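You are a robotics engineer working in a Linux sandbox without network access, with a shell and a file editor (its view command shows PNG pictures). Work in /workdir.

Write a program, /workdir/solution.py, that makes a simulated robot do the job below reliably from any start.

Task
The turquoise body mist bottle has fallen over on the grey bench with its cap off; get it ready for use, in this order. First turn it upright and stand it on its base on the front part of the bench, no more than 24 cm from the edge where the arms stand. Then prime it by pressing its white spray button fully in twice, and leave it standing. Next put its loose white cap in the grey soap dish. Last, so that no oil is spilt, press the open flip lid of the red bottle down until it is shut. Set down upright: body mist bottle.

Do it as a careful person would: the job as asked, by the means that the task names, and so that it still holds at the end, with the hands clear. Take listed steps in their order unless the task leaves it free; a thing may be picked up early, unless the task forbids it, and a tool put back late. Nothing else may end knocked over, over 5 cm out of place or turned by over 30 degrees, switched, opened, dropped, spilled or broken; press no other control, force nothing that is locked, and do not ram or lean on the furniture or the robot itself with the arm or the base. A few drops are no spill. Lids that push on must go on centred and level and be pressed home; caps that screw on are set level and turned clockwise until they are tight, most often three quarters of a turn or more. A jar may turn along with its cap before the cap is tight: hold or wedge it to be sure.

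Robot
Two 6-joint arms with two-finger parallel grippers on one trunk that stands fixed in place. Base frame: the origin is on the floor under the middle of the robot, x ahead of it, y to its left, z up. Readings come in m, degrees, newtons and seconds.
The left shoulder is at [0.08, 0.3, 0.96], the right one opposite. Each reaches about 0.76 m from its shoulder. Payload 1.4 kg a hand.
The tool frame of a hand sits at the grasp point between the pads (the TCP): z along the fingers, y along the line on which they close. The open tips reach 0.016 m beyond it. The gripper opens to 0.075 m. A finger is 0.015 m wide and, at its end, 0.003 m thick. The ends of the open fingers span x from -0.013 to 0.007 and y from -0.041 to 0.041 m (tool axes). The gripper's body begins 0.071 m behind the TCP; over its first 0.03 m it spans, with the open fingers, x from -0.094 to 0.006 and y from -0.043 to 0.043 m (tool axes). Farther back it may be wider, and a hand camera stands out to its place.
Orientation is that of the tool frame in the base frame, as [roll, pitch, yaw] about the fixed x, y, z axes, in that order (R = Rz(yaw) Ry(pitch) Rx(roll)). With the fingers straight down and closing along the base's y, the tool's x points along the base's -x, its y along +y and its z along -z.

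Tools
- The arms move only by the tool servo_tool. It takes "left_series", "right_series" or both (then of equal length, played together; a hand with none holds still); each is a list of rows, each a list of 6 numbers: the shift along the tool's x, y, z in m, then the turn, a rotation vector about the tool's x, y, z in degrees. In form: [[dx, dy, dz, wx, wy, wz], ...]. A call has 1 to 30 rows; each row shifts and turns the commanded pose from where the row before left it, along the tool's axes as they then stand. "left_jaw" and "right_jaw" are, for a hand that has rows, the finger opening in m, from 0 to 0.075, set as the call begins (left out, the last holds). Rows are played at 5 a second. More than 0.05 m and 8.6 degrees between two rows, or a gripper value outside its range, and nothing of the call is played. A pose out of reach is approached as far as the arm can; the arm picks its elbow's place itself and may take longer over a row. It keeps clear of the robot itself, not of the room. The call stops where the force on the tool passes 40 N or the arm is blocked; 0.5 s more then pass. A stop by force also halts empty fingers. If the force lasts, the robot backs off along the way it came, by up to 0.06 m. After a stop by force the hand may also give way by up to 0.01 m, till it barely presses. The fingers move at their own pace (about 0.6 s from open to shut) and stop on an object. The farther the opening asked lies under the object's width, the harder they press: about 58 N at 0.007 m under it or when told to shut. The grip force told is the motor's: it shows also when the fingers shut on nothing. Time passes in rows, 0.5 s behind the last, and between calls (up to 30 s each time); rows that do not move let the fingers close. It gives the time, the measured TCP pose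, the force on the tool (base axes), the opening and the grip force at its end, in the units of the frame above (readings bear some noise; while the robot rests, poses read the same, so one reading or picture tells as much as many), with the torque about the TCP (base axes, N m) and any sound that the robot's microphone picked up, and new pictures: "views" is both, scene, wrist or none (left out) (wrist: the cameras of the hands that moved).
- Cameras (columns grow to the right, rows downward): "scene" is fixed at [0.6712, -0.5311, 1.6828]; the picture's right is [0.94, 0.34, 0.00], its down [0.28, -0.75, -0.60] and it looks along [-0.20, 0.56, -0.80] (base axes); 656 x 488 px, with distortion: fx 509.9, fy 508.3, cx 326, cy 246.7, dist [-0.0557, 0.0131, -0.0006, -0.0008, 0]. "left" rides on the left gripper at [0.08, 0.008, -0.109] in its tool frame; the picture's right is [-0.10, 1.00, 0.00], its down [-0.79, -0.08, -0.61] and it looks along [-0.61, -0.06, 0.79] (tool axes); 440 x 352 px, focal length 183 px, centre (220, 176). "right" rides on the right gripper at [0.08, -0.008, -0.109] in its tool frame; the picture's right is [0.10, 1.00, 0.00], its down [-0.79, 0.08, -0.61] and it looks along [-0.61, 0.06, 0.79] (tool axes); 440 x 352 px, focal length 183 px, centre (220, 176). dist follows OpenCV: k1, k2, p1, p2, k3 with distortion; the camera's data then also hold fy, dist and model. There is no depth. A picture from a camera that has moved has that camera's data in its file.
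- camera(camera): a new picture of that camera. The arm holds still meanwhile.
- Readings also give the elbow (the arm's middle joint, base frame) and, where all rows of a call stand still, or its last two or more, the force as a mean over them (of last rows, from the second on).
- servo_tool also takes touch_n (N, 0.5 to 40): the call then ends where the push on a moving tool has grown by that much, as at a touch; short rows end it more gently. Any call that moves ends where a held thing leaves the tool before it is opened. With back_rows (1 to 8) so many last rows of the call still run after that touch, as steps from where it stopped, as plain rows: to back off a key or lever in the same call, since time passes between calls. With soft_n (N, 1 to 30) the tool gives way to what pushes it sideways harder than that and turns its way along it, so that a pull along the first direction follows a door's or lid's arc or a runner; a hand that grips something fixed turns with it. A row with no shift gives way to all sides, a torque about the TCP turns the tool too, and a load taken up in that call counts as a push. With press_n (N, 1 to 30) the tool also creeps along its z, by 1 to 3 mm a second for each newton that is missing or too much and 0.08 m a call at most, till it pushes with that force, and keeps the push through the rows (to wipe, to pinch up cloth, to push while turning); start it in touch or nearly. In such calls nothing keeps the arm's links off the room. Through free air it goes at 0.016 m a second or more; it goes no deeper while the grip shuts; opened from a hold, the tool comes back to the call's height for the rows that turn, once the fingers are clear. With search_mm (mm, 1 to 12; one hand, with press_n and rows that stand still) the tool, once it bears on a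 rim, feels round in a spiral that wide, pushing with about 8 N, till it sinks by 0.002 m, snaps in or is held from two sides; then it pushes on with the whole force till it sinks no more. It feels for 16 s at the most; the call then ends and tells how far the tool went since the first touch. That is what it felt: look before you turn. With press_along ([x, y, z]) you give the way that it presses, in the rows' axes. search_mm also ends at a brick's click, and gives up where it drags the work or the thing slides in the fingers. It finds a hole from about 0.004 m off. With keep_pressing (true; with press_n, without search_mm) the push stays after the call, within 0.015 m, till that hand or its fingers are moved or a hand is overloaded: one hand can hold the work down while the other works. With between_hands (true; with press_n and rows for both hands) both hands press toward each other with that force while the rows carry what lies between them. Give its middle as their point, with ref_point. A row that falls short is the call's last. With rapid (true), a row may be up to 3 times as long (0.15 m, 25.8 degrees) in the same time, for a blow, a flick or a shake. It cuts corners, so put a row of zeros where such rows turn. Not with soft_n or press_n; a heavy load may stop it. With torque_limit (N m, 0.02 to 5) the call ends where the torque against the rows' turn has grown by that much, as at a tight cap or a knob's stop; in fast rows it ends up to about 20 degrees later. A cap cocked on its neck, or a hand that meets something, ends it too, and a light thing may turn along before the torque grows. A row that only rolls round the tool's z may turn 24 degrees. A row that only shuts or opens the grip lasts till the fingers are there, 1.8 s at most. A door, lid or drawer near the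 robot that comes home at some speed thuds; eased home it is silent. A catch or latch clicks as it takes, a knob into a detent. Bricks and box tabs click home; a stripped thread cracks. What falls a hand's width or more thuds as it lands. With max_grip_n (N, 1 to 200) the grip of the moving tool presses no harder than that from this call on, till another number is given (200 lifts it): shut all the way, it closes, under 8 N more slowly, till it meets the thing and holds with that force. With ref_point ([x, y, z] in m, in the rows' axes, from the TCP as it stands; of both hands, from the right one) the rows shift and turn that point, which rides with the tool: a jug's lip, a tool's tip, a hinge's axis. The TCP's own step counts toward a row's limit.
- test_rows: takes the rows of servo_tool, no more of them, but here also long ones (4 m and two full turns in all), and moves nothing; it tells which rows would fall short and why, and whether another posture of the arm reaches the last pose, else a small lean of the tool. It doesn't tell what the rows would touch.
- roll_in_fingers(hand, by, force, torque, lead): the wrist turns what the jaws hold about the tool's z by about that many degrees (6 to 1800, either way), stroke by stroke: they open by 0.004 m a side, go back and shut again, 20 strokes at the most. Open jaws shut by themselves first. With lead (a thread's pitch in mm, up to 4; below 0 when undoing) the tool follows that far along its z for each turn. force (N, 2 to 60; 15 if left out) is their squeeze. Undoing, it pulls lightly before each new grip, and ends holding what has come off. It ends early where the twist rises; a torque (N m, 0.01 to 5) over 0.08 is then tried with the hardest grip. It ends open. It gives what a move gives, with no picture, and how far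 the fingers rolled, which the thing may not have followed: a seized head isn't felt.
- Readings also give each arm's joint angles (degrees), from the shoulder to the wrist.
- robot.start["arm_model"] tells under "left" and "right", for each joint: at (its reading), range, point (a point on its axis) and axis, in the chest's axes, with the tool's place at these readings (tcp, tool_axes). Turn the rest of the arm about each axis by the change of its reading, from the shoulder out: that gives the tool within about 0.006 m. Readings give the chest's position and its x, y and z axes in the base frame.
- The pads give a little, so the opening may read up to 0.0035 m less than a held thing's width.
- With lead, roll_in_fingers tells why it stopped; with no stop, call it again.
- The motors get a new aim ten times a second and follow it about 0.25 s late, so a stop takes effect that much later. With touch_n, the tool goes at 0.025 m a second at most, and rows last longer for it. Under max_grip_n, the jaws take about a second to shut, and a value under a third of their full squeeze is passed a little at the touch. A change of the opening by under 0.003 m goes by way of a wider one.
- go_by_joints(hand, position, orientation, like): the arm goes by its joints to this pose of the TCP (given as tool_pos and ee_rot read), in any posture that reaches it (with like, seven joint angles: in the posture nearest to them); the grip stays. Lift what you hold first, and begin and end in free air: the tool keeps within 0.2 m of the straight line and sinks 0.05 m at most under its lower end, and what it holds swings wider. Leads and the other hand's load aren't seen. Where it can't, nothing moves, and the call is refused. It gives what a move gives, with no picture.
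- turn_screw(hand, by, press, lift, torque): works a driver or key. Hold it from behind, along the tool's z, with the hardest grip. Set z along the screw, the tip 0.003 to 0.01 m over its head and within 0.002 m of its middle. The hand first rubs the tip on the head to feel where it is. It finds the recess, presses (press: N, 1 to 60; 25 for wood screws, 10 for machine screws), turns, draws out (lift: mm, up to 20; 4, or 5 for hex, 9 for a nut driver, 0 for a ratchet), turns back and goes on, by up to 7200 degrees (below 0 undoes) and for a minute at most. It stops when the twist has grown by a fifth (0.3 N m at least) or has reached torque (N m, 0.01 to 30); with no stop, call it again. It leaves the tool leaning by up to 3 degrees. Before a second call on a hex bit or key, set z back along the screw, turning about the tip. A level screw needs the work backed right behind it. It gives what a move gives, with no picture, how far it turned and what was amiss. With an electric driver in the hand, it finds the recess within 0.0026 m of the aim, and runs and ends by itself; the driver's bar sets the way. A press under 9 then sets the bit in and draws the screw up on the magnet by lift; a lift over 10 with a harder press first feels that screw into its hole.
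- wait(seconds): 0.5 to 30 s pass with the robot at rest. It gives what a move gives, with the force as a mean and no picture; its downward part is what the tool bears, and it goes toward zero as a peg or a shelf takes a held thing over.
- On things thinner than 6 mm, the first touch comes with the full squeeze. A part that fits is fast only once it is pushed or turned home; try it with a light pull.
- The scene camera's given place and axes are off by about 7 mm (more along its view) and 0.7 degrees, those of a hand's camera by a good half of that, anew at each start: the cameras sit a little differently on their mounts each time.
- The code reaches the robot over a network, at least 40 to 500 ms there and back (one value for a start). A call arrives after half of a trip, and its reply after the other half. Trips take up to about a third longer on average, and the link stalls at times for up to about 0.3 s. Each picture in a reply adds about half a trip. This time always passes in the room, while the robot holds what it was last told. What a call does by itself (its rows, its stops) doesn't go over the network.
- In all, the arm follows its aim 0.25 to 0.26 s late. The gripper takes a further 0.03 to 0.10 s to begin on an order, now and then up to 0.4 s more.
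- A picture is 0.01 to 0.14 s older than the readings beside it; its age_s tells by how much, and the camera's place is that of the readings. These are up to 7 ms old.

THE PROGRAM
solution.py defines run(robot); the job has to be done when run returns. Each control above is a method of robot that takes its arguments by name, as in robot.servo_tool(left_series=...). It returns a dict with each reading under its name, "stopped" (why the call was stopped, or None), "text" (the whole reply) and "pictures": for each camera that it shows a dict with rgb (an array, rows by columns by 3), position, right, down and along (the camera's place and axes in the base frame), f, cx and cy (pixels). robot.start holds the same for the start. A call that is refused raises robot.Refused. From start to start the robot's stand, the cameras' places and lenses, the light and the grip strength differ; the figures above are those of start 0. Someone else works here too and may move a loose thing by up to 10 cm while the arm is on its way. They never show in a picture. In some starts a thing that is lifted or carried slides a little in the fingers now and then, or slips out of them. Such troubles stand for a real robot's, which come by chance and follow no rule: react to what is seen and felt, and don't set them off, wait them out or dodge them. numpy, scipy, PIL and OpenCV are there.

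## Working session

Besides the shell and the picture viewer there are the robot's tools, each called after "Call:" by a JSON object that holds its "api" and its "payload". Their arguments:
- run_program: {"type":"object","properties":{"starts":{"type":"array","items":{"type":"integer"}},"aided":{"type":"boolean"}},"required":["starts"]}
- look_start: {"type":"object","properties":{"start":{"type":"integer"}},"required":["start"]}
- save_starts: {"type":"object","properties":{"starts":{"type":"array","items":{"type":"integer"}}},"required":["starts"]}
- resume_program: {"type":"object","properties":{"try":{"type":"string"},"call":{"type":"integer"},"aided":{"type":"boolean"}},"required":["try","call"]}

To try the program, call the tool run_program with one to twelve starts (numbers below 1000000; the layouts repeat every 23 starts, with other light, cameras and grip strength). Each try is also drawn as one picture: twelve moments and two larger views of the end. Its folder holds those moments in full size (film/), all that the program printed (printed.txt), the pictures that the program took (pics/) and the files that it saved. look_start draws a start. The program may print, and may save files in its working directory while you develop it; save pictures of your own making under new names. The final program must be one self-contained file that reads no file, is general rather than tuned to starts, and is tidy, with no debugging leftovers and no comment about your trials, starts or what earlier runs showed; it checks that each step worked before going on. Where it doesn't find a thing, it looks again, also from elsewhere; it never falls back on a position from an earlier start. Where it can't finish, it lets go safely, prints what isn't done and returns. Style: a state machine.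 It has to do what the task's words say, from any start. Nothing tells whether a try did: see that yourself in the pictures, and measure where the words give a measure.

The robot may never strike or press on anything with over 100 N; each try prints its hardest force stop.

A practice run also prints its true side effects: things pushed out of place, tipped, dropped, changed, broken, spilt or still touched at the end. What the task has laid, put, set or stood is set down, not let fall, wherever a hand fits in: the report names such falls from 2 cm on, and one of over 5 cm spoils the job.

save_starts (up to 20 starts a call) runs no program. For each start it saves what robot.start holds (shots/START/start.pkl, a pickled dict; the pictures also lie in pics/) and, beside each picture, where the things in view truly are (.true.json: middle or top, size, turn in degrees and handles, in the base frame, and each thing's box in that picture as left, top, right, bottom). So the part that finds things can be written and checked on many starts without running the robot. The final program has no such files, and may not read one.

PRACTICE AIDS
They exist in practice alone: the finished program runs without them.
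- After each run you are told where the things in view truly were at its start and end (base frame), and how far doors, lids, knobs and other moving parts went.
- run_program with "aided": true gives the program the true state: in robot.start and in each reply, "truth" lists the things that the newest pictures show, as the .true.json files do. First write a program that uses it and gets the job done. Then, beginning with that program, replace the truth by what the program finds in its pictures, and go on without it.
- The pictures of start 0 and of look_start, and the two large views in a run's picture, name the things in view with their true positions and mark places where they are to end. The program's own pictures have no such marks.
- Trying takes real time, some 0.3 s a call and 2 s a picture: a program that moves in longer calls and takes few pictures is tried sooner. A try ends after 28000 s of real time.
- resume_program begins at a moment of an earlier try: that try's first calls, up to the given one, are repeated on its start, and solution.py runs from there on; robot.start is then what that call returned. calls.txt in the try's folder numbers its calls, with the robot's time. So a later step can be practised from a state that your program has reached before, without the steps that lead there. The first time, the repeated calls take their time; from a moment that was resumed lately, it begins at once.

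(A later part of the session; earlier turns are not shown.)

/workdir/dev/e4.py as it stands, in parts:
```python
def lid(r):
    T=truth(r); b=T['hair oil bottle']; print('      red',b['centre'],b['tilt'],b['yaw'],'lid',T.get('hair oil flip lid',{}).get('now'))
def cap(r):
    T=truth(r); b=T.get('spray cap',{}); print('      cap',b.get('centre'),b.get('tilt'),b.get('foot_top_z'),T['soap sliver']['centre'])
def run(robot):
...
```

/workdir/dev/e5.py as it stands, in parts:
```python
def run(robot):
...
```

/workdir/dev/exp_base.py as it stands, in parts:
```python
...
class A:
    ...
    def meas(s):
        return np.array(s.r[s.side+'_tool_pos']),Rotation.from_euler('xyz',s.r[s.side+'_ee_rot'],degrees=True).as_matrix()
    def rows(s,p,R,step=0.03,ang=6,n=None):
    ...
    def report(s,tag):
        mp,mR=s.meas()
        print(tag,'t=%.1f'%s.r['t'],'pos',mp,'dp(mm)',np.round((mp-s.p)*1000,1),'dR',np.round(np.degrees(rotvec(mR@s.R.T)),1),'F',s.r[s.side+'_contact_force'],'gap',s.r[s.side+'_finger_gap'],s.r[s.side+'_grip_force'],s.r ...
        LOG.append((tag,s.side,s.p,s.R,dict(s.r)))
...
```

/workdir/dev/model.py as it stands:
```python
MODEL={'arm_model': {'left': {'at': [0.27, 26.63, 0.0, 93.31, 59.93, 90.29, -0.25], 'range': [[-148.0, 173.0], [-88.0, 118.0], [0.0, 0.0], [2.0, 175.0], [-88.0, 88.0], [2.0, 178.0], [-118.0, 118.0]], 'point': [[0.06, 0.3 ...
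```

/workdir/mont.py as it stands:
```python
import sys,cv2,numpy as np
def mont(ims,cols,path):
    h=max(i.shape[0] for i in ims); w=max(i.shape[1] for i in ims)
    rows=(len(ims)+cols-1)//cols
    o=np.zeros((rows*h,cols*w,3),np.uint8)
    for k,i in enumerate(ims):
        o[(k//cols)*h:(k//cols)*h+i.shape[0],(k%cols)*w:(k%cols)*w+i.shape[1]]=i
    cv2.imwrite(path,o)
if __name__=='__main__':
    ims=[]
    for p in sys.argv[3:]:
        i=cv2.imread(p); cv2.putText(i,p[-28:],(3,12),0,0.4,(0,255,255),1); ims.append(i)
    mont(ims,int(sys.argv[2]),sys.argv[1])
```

View /workdir/tmp/a.png

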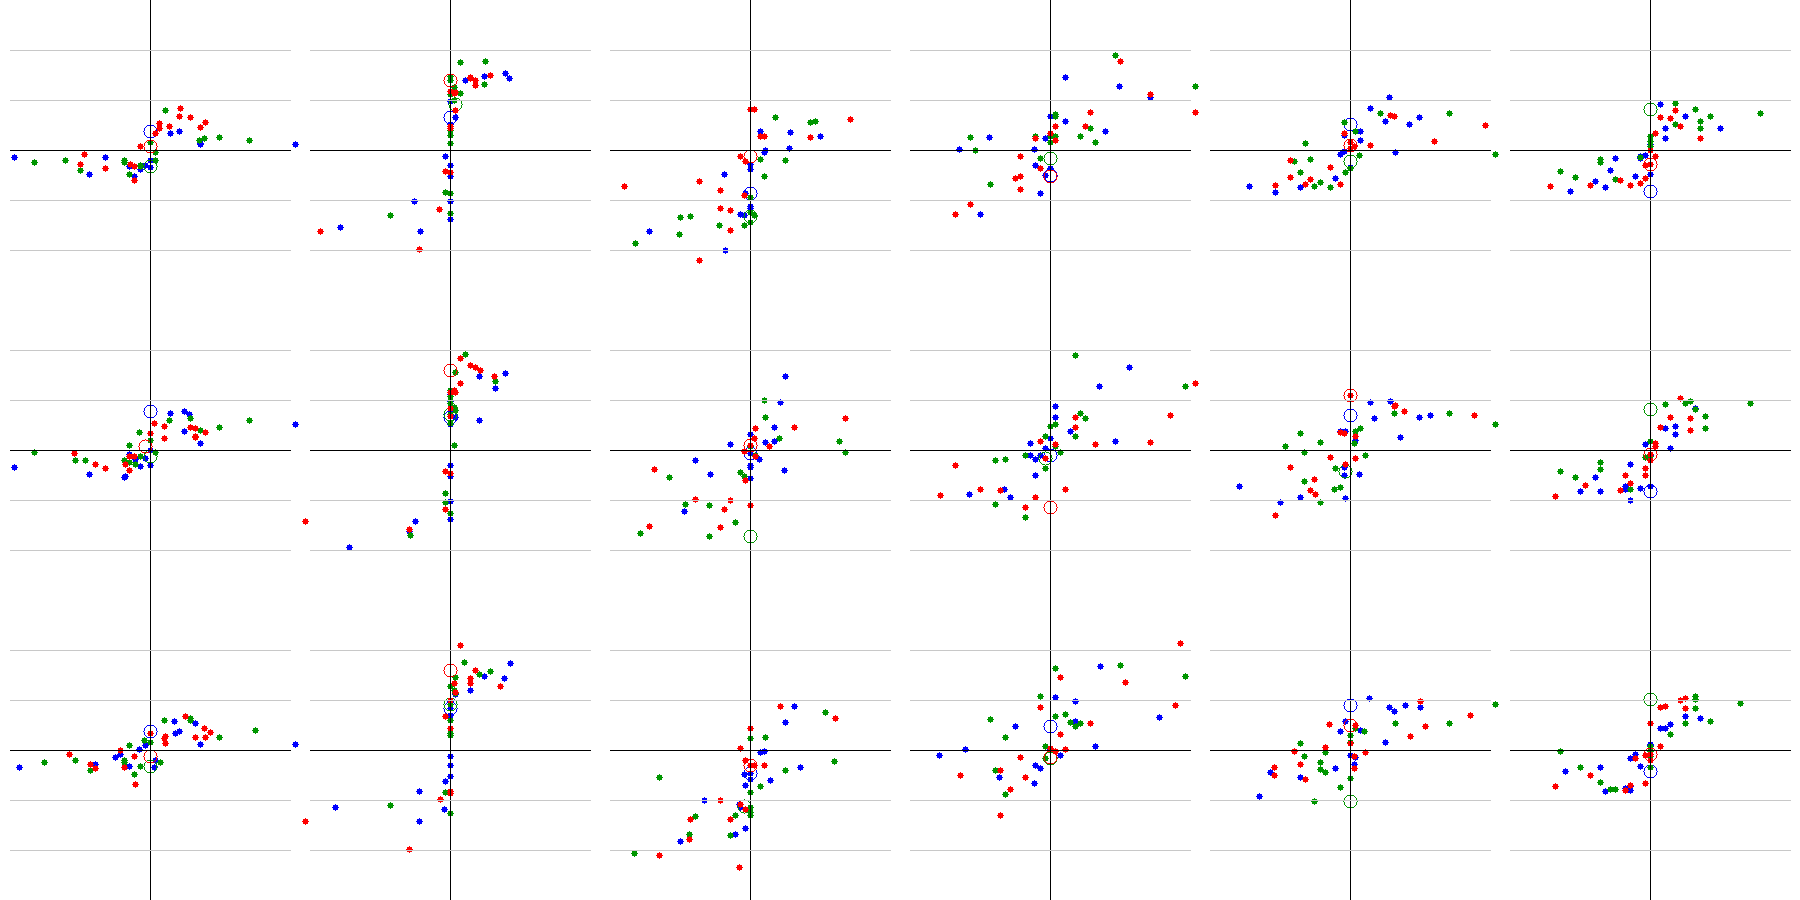

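```bash
cd /workdir/dev; cat > p0_head.py <<'E'
"""Stand the body mist bottle up, prime it, put its cap in the soap dish and shut the oil's lid.

The scene camera finds the things roughly. Each hand then places them against its own fingers by
fitting their outlines in its camera's picture. The arms are soft, so moves are planned in joint
space with the joints' friction allowed for, and pushes are made by leading the joints.
Lengths are in metres and angles in degrees, except for joint angles, which are in radians.
"""
from collections import namedtuple
from itertools import product

import cv2
import numpy as np
from scipy.spatial.transform import Rotation

BENCH_Z = 0.85
UP = np.array([0.0, 0.0, 1.0])
E
cat > p1_geo.py <<'E'


# ---------------------------------------------------------------- geometry

class Pose(namedtuple("Pose", "p R")):
    """A place and a rotation matrix."""

    def at(self, points):
        """Points of this frame, seen from outside."""
        return np.asarray(points, float) @ self.R.T + self.p

    def local(self, points):
        """Outside points, seen from this frame."""
        return (np.asarray(points, float) - self.p) @ self.R

    def __matmul__(self, other):
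        return Pose(self.at(other.p), self.R @ other.R)

    def inverse(self):
        return Pose(-self.p @ self.R, self.R.T)

    def shifted(self, by):
        return Pose(self.p + by, self.R)


ORIGIN = Pose(np.zeros(3), np.eye(3))


def norm(v):
    return float(np.linalg.norm(v))


def unit(v):
    v = np.asarray(v, float)
    return v / np.maximum(np.linalg.norm(v, axis=-1, keepdims=True), 1e-12)


def rot(vector):
    return Rotation.from_rotvec(vector).as_matrix()


def rotvec(R):
    return Rotation.from_matrix(R).as_rotvec()


def turn_between(a, b):
    """The least rotation that takes direction a to direction b."""
    axis = np.cross(a, b)
    return rot(unit(axis) * np.arctan2(norm(axis), np.dot(a, b)))


def angle_between(a, b):
    return float(np.degrees(np.arctan2(norm(np.cross(a, b)), np.dot(a, b))))


def azimuth_of(v):
    return float(np.degrees(np.arctan2(v[1], v[0])))


def heading(azimuth):
    return np.array([np.cos(np.radians(azimuth)), np.sin(np.radians(azimuth)), 0.0])


def axes(azimuth, tilt=0.0, roll=0.0):
    """Axes whose z leans from straight up toward the azimuth, rolled about that z."""
    return Rotation.from_euler("ZYZ", [azimuth, tilt, roll], degrees=True).as_matrix()


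def tool_axes(azimuth, tilt, roll=0.0):
    """Axes of a hand whose fingers lean from straight down toward the azimuth."""
    return axes(azimuth, 180.0 - tilt, roll)


def grid(*ranges):
    return np.array(list(product(*ranges)), float)


def span(half, step):
    count = int(round(half / step))
    return np.arange(-count, count + 1) * step
E
cat > p2_view.py <<'E'


# ---------------------------------------------------------------- pictures

class View:
    """A picture with its camera. A hand's camera also knows where its own gripper hides things."""

    def __init__(self, picture, frame=None, hidden=()):
        rgb = np.asarray(picture["rgb"], np.float32)
        self.rgb = cv2.GaussianBlur(rgb, (0, 0), 0.7)
        self.height, self.width = rgb.shape[:2]
        self.frame = frame or camera_frame(picture)
        self.focal = np.array([picture["f"], picture.get("fy", picture["f"])], float)
        self.centre = np.array([picture["cx"], picture["cy"]], float) - 0.5
        self.dist = np.array(picture.get("dist", np.zeros(5)), float)
        self.free = np.zeros((self.height, self.width), np.uint8)
        self.free[3:-3, 3:-3] = 1
        for corners in hidden:
            hull = cv2.convexHull(self.project(corners).round().astype(np.int32))
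            cv2.fillConvexPoly(self.free, hull, 0)
            cv2.polylines(self.free, [hull], True, 0, 5)

    def project(self, points):
        local = self.frame.local(points)
        xy = np.clip(local[..., :2] / np.maximum(local[..., 2:], 1e-3), -3.0, 3.0)
        x, y = xy[..., 0], xy[..., 1]
        k1, k2, p1, p2, k3 = self.dist
        r2 = x * x + y * y
        gain = 1 + r2 * (k1 + r2 * (k2 + r2 * k3))
        bent = np.stack([x * gain + 2 * p1 * x * y + p2 * (r2 + 2 * x * x),
                         y * gain + 2 * p2 * x * y + p1 * (r2 + 2 * y * y)], -1)
        return bent * self.focal + self.centre

    def on_level(self, pixels, z):
        """Where the rays through these pixels meet the level z."""
        (fx, fy), (cx, cy) = self.focal, self.centre
        matrix = np.array([[fx, 0, cx], [0, fy, cy], [0, 0, 1]])
        xy = cv2.undistortPoints(np.reshape(pixels, (-1, 1, 2)).astype(float), matrix, self.dist)
        rays = np.c_[xy.reshape(-1, 2), np.ones(len(xy))] @ self.frame.R.T
        return self.frame.p + rays * (z - self.frame.p[2]) / np.minimum(rays[:, 2:], -1e-3)

    def colours(self, pixels):
        """Colours at an array of pixel positions."""
        flat = np.reshape(pixels, (-1, 2)).astype(np.float32)
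        rows = np.resize(flat, (len(flat) // 4096 + 1, min(len(flat), 4096), 2))
        found = cv2.remap(self.rgb, rows, None, cv2.INTER_LINEAR, borderMode=cv2.BORDER_REPLICATE)
        return found.reshape(-1, 3)[:len(flat)].reshape(np.shape(pixels)[:-1] + (3,))

    def sees(self, pixels):
        column = np.clip(np.round(pixels[..., 0]), 0, self.width - 1).astype(int)
        row = np.clip(np.round(pixels[..., 1]), 0, self.height - 1).astype(int)
        return self.free[row, column] > 0

    def blobs(self, test, least):
        """Pixel lists of the patches whose colour passes the test, the largest first."""
        mask = (test(self.rgb) & (self.free > 0)).astype(np.uint8)
        mask = cv2.morphologyEx(mask, cv2.MORPH_CLOSE, np.ones((3, 3), np.uint8))
        count, labels, stats, _ = cv2.connectedComponentsWithStats(mask)
        order = sorted(range(1, count), key=lambda k: -stats[k, cv2.CC_STAT_AREA])
        return [np.argwhere(labels == k)[:, ::-1] for k in order
                if stats[k, cv2.CC_STAT_AREA] >= least]


def camera_frame(picture):
    R = np.array([picture["right"], picture["down"], picture["along"]], float).T
    return Pose(np.array(picture["position"], float), Rotation.from_matrix(R).as_matrix())


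def channels(rgb):
    return np.moveaxis(rgb, -1, 0)


def is_teal(rgb):
    r, g, b = channels(rgb)
    return (np.minimum(g, b) > 1.3 * r + 8) & (b < 1.5 * g) & (g < 1.35 * b)


def is_red(rgb):
    r, g, b = channels(rgb)
    return r > 2.0 * np.maximum(g, b) + 10


def is_pink(rgb):
    r, g, b = channels(rgb)
    return (r > 1.1 * g + 4) & (r < 1.6 * g) & (b > 0.72 * g) & (r > 90)


def edge_strength(kind, inner, outer):
    """How clearly the step from the inner to the outer colour is an edge of this kind."""
    r, g, b = channels(inner - outer)
    if kind == "teal":
        return np.maximum((g + b) / 2 - r, 0) / 8
    if kind == "red":
        return np.maximum(r - g, 0) / 12
    if kind == "pink":
        return np.maximum(r - g, 0) / 5
    level = (inner + outer).mean(-1) / 2 + 20
    if kind == "dark":
        return np.maximum(-(r + g + b) / 3, 0) / (0.1 * level)
    if kind == "light":
        return np.maximum(b, 0) / (0.08 * level)
    return np.sqrt((r * r + g * g + b * b) / 3) / (0.08 * level)


# ---------------------------------------------------------------- outlines

Outline = namedtuple("Outline", "points normals kinds")


class Loft:
    """A convex solid along z, given by rings of (height, half width[, half depth]).

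    kind names the edge that its outline makes. ends tells how each end looks: "same" as the
    wall, "other" (a change of colour), "hidden" (no edge there), or a kind of edge of its own.
    """

    def __init__(self, rings, kind, ends=("same", "same"), power=2.0, pose=ORIGIN, step=0.004):
        rings = np.array([(ring[0], ring[1], ring[-1]) for ring in rings])
        z = np.linspace(rings[0, 0], rings[-1, 0], max(2, round(np.ptp(rings[:, 0]) / step) + 1))
        width, depth = (np.interp(z, rings[:, 0], rings[:, k]) for k in (1, 2))
        angle = np.linspace(0, 2 * np.pi, 48, endpoint=False)
        c, s = np.cos(angle), np.sin(angle)
        radius = (np.abs(c) ** power + np.abs(s) ** power) ** (-1 / power)
        mesh = np.stack([np.outer(width, c * radius), np.outer(depth, s * radius),
                         np.outer(z, np.ones(48))], -1)
        self.mesh = pose.at(mesh)
        self.round = unit(np.roll(self.mesh, -1, 1) - np.roll(self.mesh, 1, 1))
        self.along = unit(np.gradient(self.mesh, axis=0))
        self.normal = unit(np.cross(self.round, self.along))
        self.axis, self.kind, self.ends = pose.R[:, 2], kind, ends
        self.middle = self.mesh.mean((0, 1))

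    def edges(self, eye):
        """Groups of (points, tangents, outward directions, kind) on the outline from the eye."""
        facing = np.sum(self.normal * (eye - self.mesh), -1)
        ring, k = np.nonzero((facing > 0) != (np.roll(facing, -1, 1) > 0))
        after = (k + 1) % facing.shape[1]
        share = (facing[ring, k] / (facing[ring, k] - facing[ring, after]))[:, None]
        points, normals = (a[ring, k] * (1 - share) + a[ring, after] * share
                           for a in (self.mesh, self.normal))
        groups = [(points, np.cross(normals, eye - points), normals, self.kind)]
        for end, sign, look in zip((0, -1), (-1, 1), self.ends):
            if look == "hidden":
                continue
            points, tangents, front = self.mesh[end], self.round[end], facing[end] > 0
            radial = unit(points - points.mean(0))
            lengthwise = sign * self.along[end]
            open_to_eye = sign * self.axis @ (eye - points.mean(0)) > 0
            if not open_to_eye or look == "other":
                groups.append((points[front], tangents[front], lengthwise[front], self.kind))
            elif look == "same":
                groups.append((points[~front], tangents[~front], radial[~front], self.kind))
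            else:
                groups.append((points, tangents, radial, look))
        return groups

    def covers(self, view, pose, pixels):
        hull = cv2.convexHull(view.project(pose.at(self.mesh.reshape(-1, 3))).astype(np.float32))
        return np.array([cv2.pointPolygonTest(hull, (float(u), float(v)), True) > 1.0
                         for u, v in pixels], bool)


def picture_normals(view, points, tangents, outward):
    pixels = view.project(points)
    along = unit(view.project(points + 1e-4 * unit(tangents)) - pixels)
    normals = along[:, ::-1] * [1, -1]
    out = view.project(points + 1e-4 * outward) - pixels
    return normals * np.where(np.sum(normals * out, 1) < 0, -1, 1)[:, None]


def outline(view, parts, pose):
    """The visible outline of a thing: its points in its own frame and their picture normals."""
    eye = pose.local(view.frame.p)
    points, normals, kinds = [], [], []
    for part in parts:
        groups = part.edges(eye)
        own, tangents, outward = (np.concatenate([g[k] for g in groups]) for k in range(3))
        keep = np.ones(len(own), bool)
        for other in parts:
            nearer = norm(other.middle - eye) < norm(part.middle - eye)
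            if other is not part and other.kind != "pink" and part.kind != "pink" and (
                    nearer or part.kind == "red"):
                keep &= ~other.covers(view, pose, view.project(pose.at(own)))
        points.append(own[keep])
        normals.append(picture_normals(view, pose.at(own), tangents @ pose.R.T,
                                       outward @ pose.R.T)[keep])
        kinds.append(np.concatenate([np.full(len(g[0]), g[3], "U5") for g in groups])[keep])
    return Outline(*map(np.concatenate, (points, normals, kinds)))


def response(view, line, pixels, width=1.0):
    """Edge strengths at pixels shaped (any, outline points, 2); zero where nothing is seen."""
    inner = view.colours(pixels - width * line.normals)
    outer = view.colours(pixels + width * line.normals)
    strength = np.zeros(pixels.shape[:-1])
    for kind in set(line.kinds):
        own = line.kinds == kind
        strength[:, own] = edge_strength(kind, inner[:, own], outer[:, own])
    return strength * view.sees(pixels)


def clarity(strength):
    return strength ** 2 / (1 + strength ** 2)


def best_shifts(view, parts, pose, shifts, count=1, width=2.0, apart=0.01):
    """Of the shifted poses, those whose outline lies best on edges, with their scores."""
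    line = outline(view, parts, pose)
    line = Outline(*(a[::max(1, len(line.points) // 70)] for a in line))
    if not len(line.points):
        return []
    scores = np.concatenate([
        clarity(response(view, line, view.project(pose.at(line.points) + some[:, None]), width)
                / width).mean(1)
        for some in np.array_split(shifts, len(shifts) // 2000 + 1)])
    found = []
    for _ in range(count):
        k = int(np.argmax(scores))
        found.append((scores[k], pose.shifted(shifts[k])))
        scores[np.linalg.norm(shifts - shifts[k], axis=1) < apart] = 0
    return found


def match_edges(view, line, pixels, reach):
    """For each outline point the offset along its normal to the best edge, and that edge's weight."""
    offsets = span(reach, 0.5)
    strength = response(view, line, pixels + offsets[:, None, None] * line.normals)
    before, here, after = strength[:-2], strength[1:-1], strength[2:]
    peaks = np.where((here >= before) & (here > after), here, 0)
    k = np.argmax(np.sqrt(peaks) * np.exp(-(offsets[1:-1, None] / reach) ** 2), 0)
    before, here, after, peak = (a[k, np.arange(len(k))] for a in (before, here, after, peaks))
    fraction = 0.5 * (after - before) / np.maximum(2 * here - before - after, 1e-6)
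    return offsets[1:-1][k] + 0.5 * np.clip(fraction, -1, 1), clarity(peak)


Fit = namedtuple("Fit", "pose support seen")


def fit(view, parts, pose, leeway, pivot=(0, 0, 0), frame=np.eye(3), reaches=(6, 5, 4, 3, 2.5, 2.5)):
    """Refine a pose on the picture's edges.

    leeway is how far it may be expected to shift along, and turn about, the frame's axes; it
    turns about the pivot. support is the share of its visible outline that lies on edges, and
    seen is the number of visible outline points.
    """
    scale = np.r_[leeway[:3], np.radians(leeway[3:])]
    centre = pose.at(pivot)

    def moved(x):
        turn = rot(frame @ (scale * x)[3:])
        return Pose(centre + frame @ (scale * x)[:3] + turn @ (pose.p - centre), turn @ pose.R)

    x = np.zeros(6)
    for reach in reaches:
        line = outline(view, parts, moved(x))
        if len(line.points) < 8:
            return Fit(pose, 0.0, 0)
        pixels = view.project(moved(x).at(line.points))
        offsets, weights = match_edges(view, line, pixels, reach)
        slopes = np.stack([np.sum((view.project(moved(x + 0.01 * e).at(line.points)) - pixels)
                                  * line.normals, 1) / 0.01 for e in np.eye(6)], 1)
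        step = np.zeros(6)
        for _ in range(5):
            misses = offsets - slopes @ step
            weighted = slopes.T * weights / (1 + (4 * misses / reach) ** 2) ** 2
            step = np.linalg.solve(weighted @ slopes + np.eye(6), weighted @ offsets - x)
        x = x + step
    seen = view.sees(pixels)
    agree = weights * np.exp(-0.5 * (offsets - slopes @ step) ** 2)
    return Fit(moved(x), float(agree[seen].sum() / max(seen.sum(), 1)), int(seen.sum()))
E
cat > dv.py <<'E'
import pickle,json,glob,sys,os
sys.path.append('/workdir')
from mont import mont
for f in sorted(glob.glob('/workdir/dev/p[0-9]_*.py')): exec(compile(open(f).read(),f,'exec'))
np.set_printoptions(precision=4,suppress=True,linewidth=170)
def shot(s):
    T={}
    for c in ['scene','left','right']:
        for t in json.load(open(f'/workdir/shots/{s}/pics/000_{c}.true.json'))['things']: T.setdefault(t['name'],t)
    return pickle.load(open(f'/workdir/shots/{s}/start.pkl','rb')),T
def draw(view,items,size=300,margin=12,gamma=.7):
    L=[(outline(view,parts,pose),pose) for parts,pose in items]
    px=np.concatenate([view.project(p.at(l.points)) for l,p in L]); ok=view.sees(px)
    q=px[ok] if ok.any() else px
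    c=(q.min(0)+q.max(0))/2; h=np.ptp(q,axis=0).max()/2+margin; k=size/2/h
    M=np.array([[k,0,size/2-k*c[0]],[0,k,size/2-k*c[1]]])
    im=cv2.warpAffine((255*(view.rgb[...,::-1]/255)**gamma).astype(np.uint8),M,(size,size),flags=cv2.INTER_CUBIC)
    for u,o in zip(px,ok): cv2.circle(im,tuple(int(a) for a in np.round((u-c)*k+size/2)),1,(0,255,0) if o else (255,0,255),-1)
    return im
def true_pose(T,n):
    t=T[n]; c=np.array(t['centre'])
    if n=='body mist bottle':
        R=axes(180,90) if t['tilt']>45 else np.eye(3); return Pose(c-R[:,2]*.081,R)
    return Pose(np.r_[c[:2],t['foot_top_z'][0]],axes(t['yaw']))
E
cat > c1.py <<'E'
from dv import *
ims=[]
def pic(run,name):
    p=json.load(open(f'/workdir/runs/{run}/pics/{name}.json')); p['rgb']=cv2.imread(f'/workdir/runs/{run}/pics/{name}.png')[...,::-1]; return p
g=lambda i:(255*(i/255.)**.7).astype(np.uint8)
a=cv2.imread('../runs/003_start0/pics/030_right.png')[::-1,::-1][:,:120]
b=cv2.imread('../runs/004_start0/pics/008_left.png')[::-1,::-1][:190,340:]
c=cv2.imread('../runs/007_start1/pics/024_right.png')[::-1,::-1][150:,150:300]
d=cv2.imread('../runs/004_start0/pics/032_left.png')[::-1,::-1][170:,170:310]
e=cv2.imread('../runs/007_start1/pics/023_right.png')[::-1,::-1][150:,180:290]
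ims=[cv2.resize(g(i),None,fx=640/len(i),fy=640/len(i),interpolation=cv2.INTER_CUBIC) for i in (a,b,c,d,e)]
cv2.imwrite('../tmp/a.png',np.hstack(ims))
E
python3 c1.py
```

```text
(no output)
```

View /workdir/tmp/a.png

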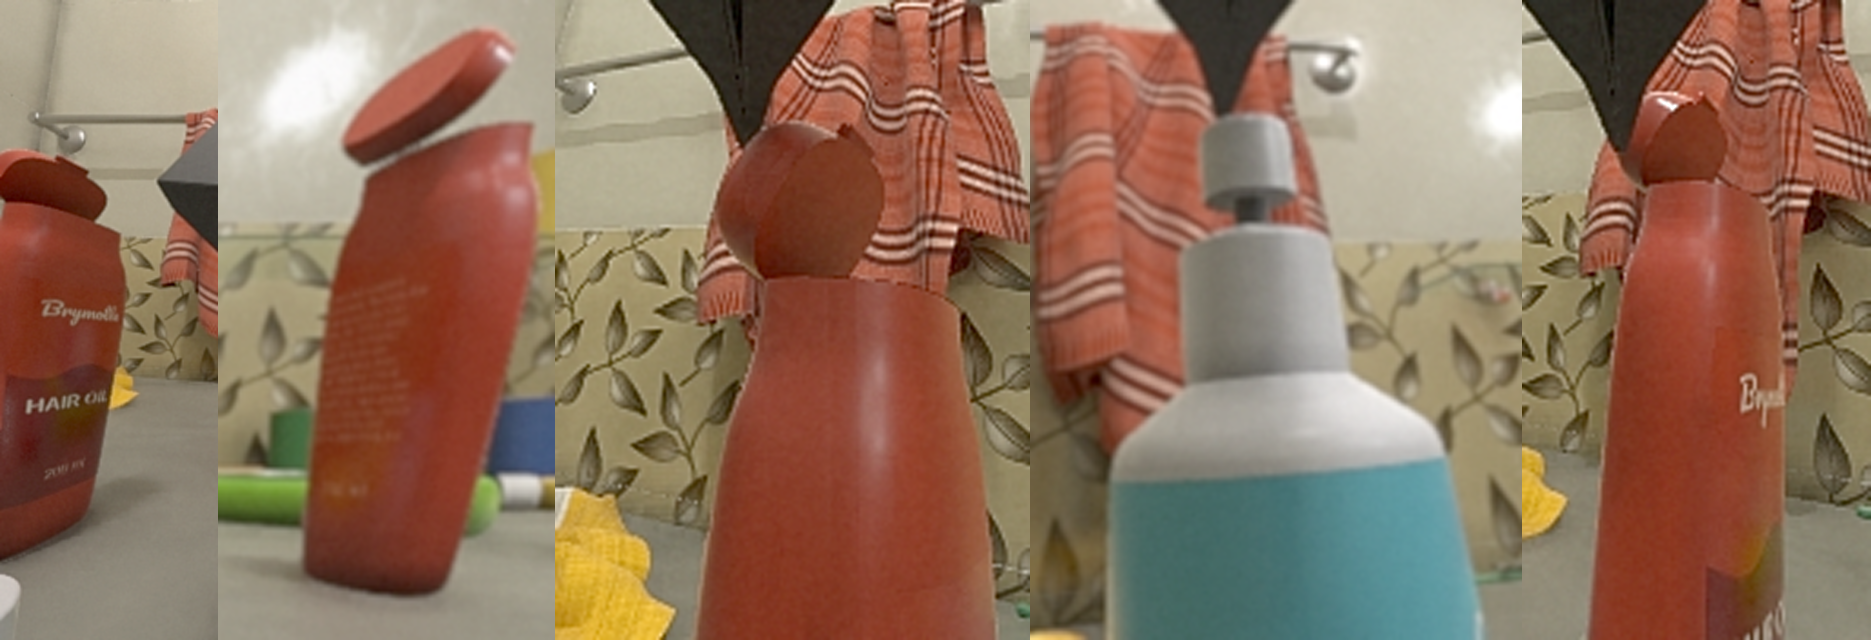

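```bash
cd /workdir/dev; cat > c2.py <<'E'
from dv import *
from scipy.spatial import cKDTree
P=dict(l0=.006,l1=.124,lr=.0225,s1=.128,c0=.140,cr=.0115,c1=.162,b0=.167,br=.0078,b1=.181,
 ra0=.024,rb0=.014,ra1=.028,rb1=.016,ra2=.031,rb2=.017,ra3=.031,rb3=.017,ra4=.029,rb4=.0165,ra5=.0245,rb5=.0155,ra6=.023,rb6=.015,rp=.025,
 la=.023,lb=.0155,lt=.012,lp=.023,cap=.0162,caph=.049,da=.0625,db=.045,dp=.05,da0=.05,db0=.033,sa=.031,sb=.017,sp=.025,sz=.014)
FIX=['lr','b1','caph']
if os.path.exists('shape.json'): P.update(json.load(open('shape.json')))
def build(P,T):
    g=lambda n:true_pose(T,n); parts=[]
    m=g('body mist bottle')
    parts+=[Loft([(P['l0'],P['lr']),(P['l1'],P['lr'])],'teal',('other','other'),pose=m),
      Loft([(P['c0'],P['cr']),(P['c1'],P['cr'])],'any',('hidden','same'),pose=m,step=.002),
      Loft([(P['b0'],P['br']),(P['b1'],P['br'])],'any',pose=m,step=.002)]
    r=g('hair oil bottle')
    parts+=[Loft([(z,P['ra%d'%i],P['rb%d'%i]) for i,z in enumerate([0.001,.04,.09,.12,.138,.153,.163])],'red',power=P['rp']*100,pose=r)]
    hinge=r@Pose(np.array([0,.016,.164]),rot([-np.radians(60),0,0]))@Pose(np.array([0,-.016,0]),np.eye(3))
    parts+=[Loft([(0,P['la'],P['lb']),(P['lt'],P['la'],P['lb'])],'red',power=P['lp']*100,pose=hinge)]
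    parts+=[Loft([(0,P['cap']),(P['caph'],P['cap'])],'any',('same','light'),pose=g('spray cap'))]
    parts+=[Loft([(0.002,P['da0'],P['db0']),(.024,P['da'],P['db'])],'any',('hidden','any'),power=P['dp']*100,pose=g('soap dish'))]
    s=g('soap sliver'); s=Pose(np.r_[s.p[:2],.85],s.R)
    parts+=[Loft([(P['sz']-.001,P['sa'],P['sb']),(P['sz']+.001,P['sa'],P['sb'])],'pink',power=P['sp']*100,pose=s)]
    return parts
def grip_hidden(tool,gap):
    H=[]
    for s in(-1,1):
        H.append(tool.at([(x,s*(gap/2+y),z) for x,y,z in[(.007,0,.018),(-.013,0,.018),(.007,.004,.018),(.007,.036,-.06),(.007,0,-.07),(-.09,0,-.07),(-.09,.03,-.07)]]))
    H.append(tool.at(grid((.008,-.09),(-.055,.055),(-.062,-.14))))
    return H
D=[]
for s in range(0,40,2):
    st,T=shot(s); D.append([View(st['pictures']['scene']),T,ORIGIN,(.007,)*3+(.7,)*3,f's{s}',None])
for run,s,sel in(('003_start0',0,range(99)),('004_start0',0,[0,1,8,9,10,11]),('007_start1',1,[0,1,2,10,11,12])):
    T0=shot(s)[1]; k=-1
    for tag,side,p,R,r in pickle.load(open(f'../runs/{run}/log.pkl','rb')):
        if side in r.get('pictures',{}):
            k+=1
            if k not in sel: continue
            T=dict(T0);T.update({t['name']:t for t in r['truth']})
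            tool=Pose(np.array(r[side+'_tool_pos']),Rotation.from_euler('xyz',r[side+'_ee_rot'],degrees=True).as_matrix())
            D.append([View(r['pictures'][side],hidden=grip_hidden(tool,r[side+'_finger_gap'])),T,ORIGIN,(.01,)*3+(4,)*3,f'{run[:3]} {side} {k}',tool])
for d in D:
    v,T,pose,lee,n,tool=d; parts=build(P,T); piv=v.frame.p if tool is None else tool.p
    C=[]
    for w in (grid([0],[0],[0]) if tool is None else grid([-3,0,3],[-3,0,3],[0])):
        Rw=rot(np.radians(w)@v.frame.R.T)
        C+=best_shifts(v,parts,Pose(piv-Rw@piv,Rw),grid(span(.024,.003),span(.024,.003),[0] if tool is None else [-.008,0,.008])@v.frame.R.T,width=2.5)
    d[2]=max(C,key=lambda c:c[0])[1]
keys=[k for k in P if k not in FIX]; P0=dict(P)
for it in range(4):
    H=np.eye(len(keys))/.01**2; gv=np.array([(P0[k]-P[k]) for k in keys])/.01**2; cache={}
    for d in D:
        v,T,pose,lee,n,tool=d; parts=build(P,T); piv=v.frame.p if tool is None else tool.p
        f=fit(v,parts,pose,lee,pivot=piv,reaches=(6,5,4,3) if it==0 else (3,2.5)); d[2]=pose=f.pose
        l=outline(v,parts,pose); px=v.project(pose.at(l.points)); o,w=match_edges(v,l,px,3); w=w/(1+(o/1.)**2)**2
        Jp=np.stack([np.sum((v.project(pose.at(l.points+1e-4*e))-px)*l.normals,1)/1e-4 for e in np.eye(3)]+[np.sum((v.project(pose.at(l.points+1e-4*np.cross(e,l.points-piv)))-px)*l.normals,1)/1e-4 for e in np.eye(3)],1)
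        Js=[]; eye=pose.local(v.frame.p)
        base=[np.concatenate([g[0] for g in p.edges(eye)]) for p in parts]; allb=np.concatenate(base); idx=cKDTree(allb).query(l.points)[1]
        for k in keys:
            Q=dict(P);Q[k]+=2e-5; key=(json.dumps(T['body mist bottle']['centre']+T['spray cap']['centre']),k)
            if key not in cache: cache[key]=build(Q,T)
            new=[np.concatenate([g[0] for g in p.edges(eye)]) for p in cache[key]]
            new=np.concatenate([a if a.shape==b.shape and np.abs(a-b).max()<3e-4 else b for a,b in zip(new,base)])
            Js.append(np.sum((v.project(pose.at(new[idx]))-px)*l.normals,1)/2e-5)
        Js=np.array(Js).T; A=(Jp.T*w)@Jp+np.diag(1/np.r_[lee[:3],np.radians(lee[3:])]**2); B=(Js.T*w)@Jp
        H+=(Js.T*w)@Js-B@np.linalg.solve(A,B.T); gv+=(Js.T*w)@o-B@np.linalg.solve(A,(Jp.T*w)@o)
        if it==3 and tool is not None:
            inv=pose.inverse(); print(n,'sup %.2f'%f.support,'tcp err mm',np.round((inv.at(tool.p)-tool.p)*1000,1),'rot',np.round(np.degrees(rotvec(inv.R)),1),'tool-axes rot',np.round(np.degrees(rotvec(inv.R))@tool.R,1))
    dx=np.linalg.solve(H,gv)
    for k,x in zip(keys,dx):P[k]+=x
print({k:round(float(x),4) for k,x in P.items()}); json.dump(P,open('shape.json','w'))
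mont([draw(d[0],[(build(P,d[1]),d[2])],size=380) for d in D[:3]+D[20:]],6,'../tmp/a.png')
E
time python3 c2.py
```

```text
003 left 0 sup 0.70 tcp err mm [2.6 4.3 1.9] rot [-1.5  0.4  2.2] tool-axes rot [ 1.1  0.4 -2.4]
003 left 1 sup 0.69 tcp err mm [1.  4.2 2.7] rot [-2.   0.7  1.2] tool-axes rot [ 0.8  0.7 -2.2]
003 left 2 sup 0.54 tcp err mm [1.2 0.7 3. ] rot [-0.   0.3  1.1] tool-axes rot [-0.6  0.3 -0.8]
003 left 3 sup 0.73 tcp err mm [ 3.9  0.9 -7. ] rot [-3.5 -0.1 -1.4] tool-axes rot [ 1.6 -1.2 -3.2]
003 left 4 sup 0.63 tcp err mm [ 2.9 15.8 -0.3] rot [-2.   0.4 -4.7] tool-axes rot [ 5.  -0.6 -1. ]
003 right 5 sup 0.70 tcp err mm [1.3 3.4 2.2] rot [-0.8 -1.9 -3.2] tool-axes rot [ 2.2 -1.6  2.6]
003 right 6 sup 0.58 tcp err mm [-0.4  3.9  6.9] rot [ 0.7 -1.2 -3.2] tool-axes rot [ 2.2 -1.3  2.4]
003 right 7 sup 0.58 tcp err mm [-0.3  4.   7.4] rot [ 1.2 -1.2 -2.7] tool-axes rot [ 1.6 -1.3  2.4]
004 left 0 sup 0.47 tcp err mm [14.8  5.8  4.8] rot [-1.2  0.5 -0.2] tool-axes rot [ 1.2  0.5 -0.2]
004 left 1 sup 0.38 tcp err mm [-8.2  3.4  0.2] rot [-1.  -1.7  1.3] tool-axes rot [-0.1 -1.7 -1.7]
004 left 8 sup 0.57 tcp err mm [-1.1  7.9 -1.5] rot [-0.6  1.1  1.4] tool-axes rot [ 0.4  0.4 -1.8]
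004 left 9 sup 0.55 tcp err mm [-1.9  2.9 14.3] rot [-1.3  2.   0.2] tool-axes rot [ 0.3  1.7 -1.6]
004 left 10 sup 0.67 tcp err mm [0.3 4.9 3.2] rot [-2.   0.6 -0.9] tool-axes rot [ 1.1  0.3 -2. ]
004 left 11 sup 0.58 tcp err mm [1.3 4.8 4.4] rot [-1.8  1.  -1. ] tool-axes rot [ 1.2  0.6 -1.8]
007 right 0 sup 0.76 tcp err mm [ 3.6 -9.1 -7. ] rot [-0.9  3.4 -1. ] tool-axes rot [0.4 3.5 1. ]
007 right 1 sup 0.57 tcp err mm [  5.7  -9.1 -12.6] rot [-0.7  3.3 -0.7] tool-axes rot [0.3 3.3 0.7]
007 right 2 sup 0.47 tcp err mm [  4.5  -9.6 -11. ] rot [-0.8  1.7  0. ] tool-axes rot [ 0.1  1.8 -0.2]
007 right 10 sup 0.41 tcp err mm [ -2.5  -7.2 -14.2] rot [-0.8  2.9 -2.4] tool-axes rot [1.8 3.  1.6]
007 right 11 sup 0.39 tcp err mm [  9.5  -9.4 -19. ] rot [-0.1  1.3  0.7] tool-axes rot [-0.8  1.2  0.3]
007 right 12 sup 0.16 tcp err mm [13.4 -1.3 -2.8] rot [-1.6 -3.6  4.8] tool-axes rot [-4.4 -2.6 -3.5]
{'l0': 0.0072, 'l1': 0.128, 'lr': 0.0225, 's1': 0.128, 'c0': 0.1401, 'cr': 0.0125, 'c1': 0.1605, 'b0': 0.1684, 'br': 0.0081, 'b1': 0.181, 'ra0': 0.0234, 'rb0': 0.0137, 'ra1': 0.0272, 'rb1': 0.0172, 'ra2': 0.0289, 'rb2': 0.0179, 'ra3': 0.0301, 'rb3': 0.0179, 'ra4': 0.0284, 'rb4': 0.0173, 'ra5': 0.0239, 'rb5': 0.0143, 'ra6': 0.0234, 'rb6': 0.0125, 'rp': 0.031, 'la': 0.0229, 'lb': 0.015, 'lt': 0.0116, 'lp': 0.0256, 'cap': 0.0162, 'caph': 0.049, 'da': 0.0622, 'db': 0.0452, 'dp': 0.0479, 'da0': 0.0493, 'db0': 0.0331, 'sa': 0.0301, 'sb': 0.0172, 'sp': 0.0257, 'sz': 0.013}
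real	0m19.955s
user	0m33.488s
sys	0m0.412s
```

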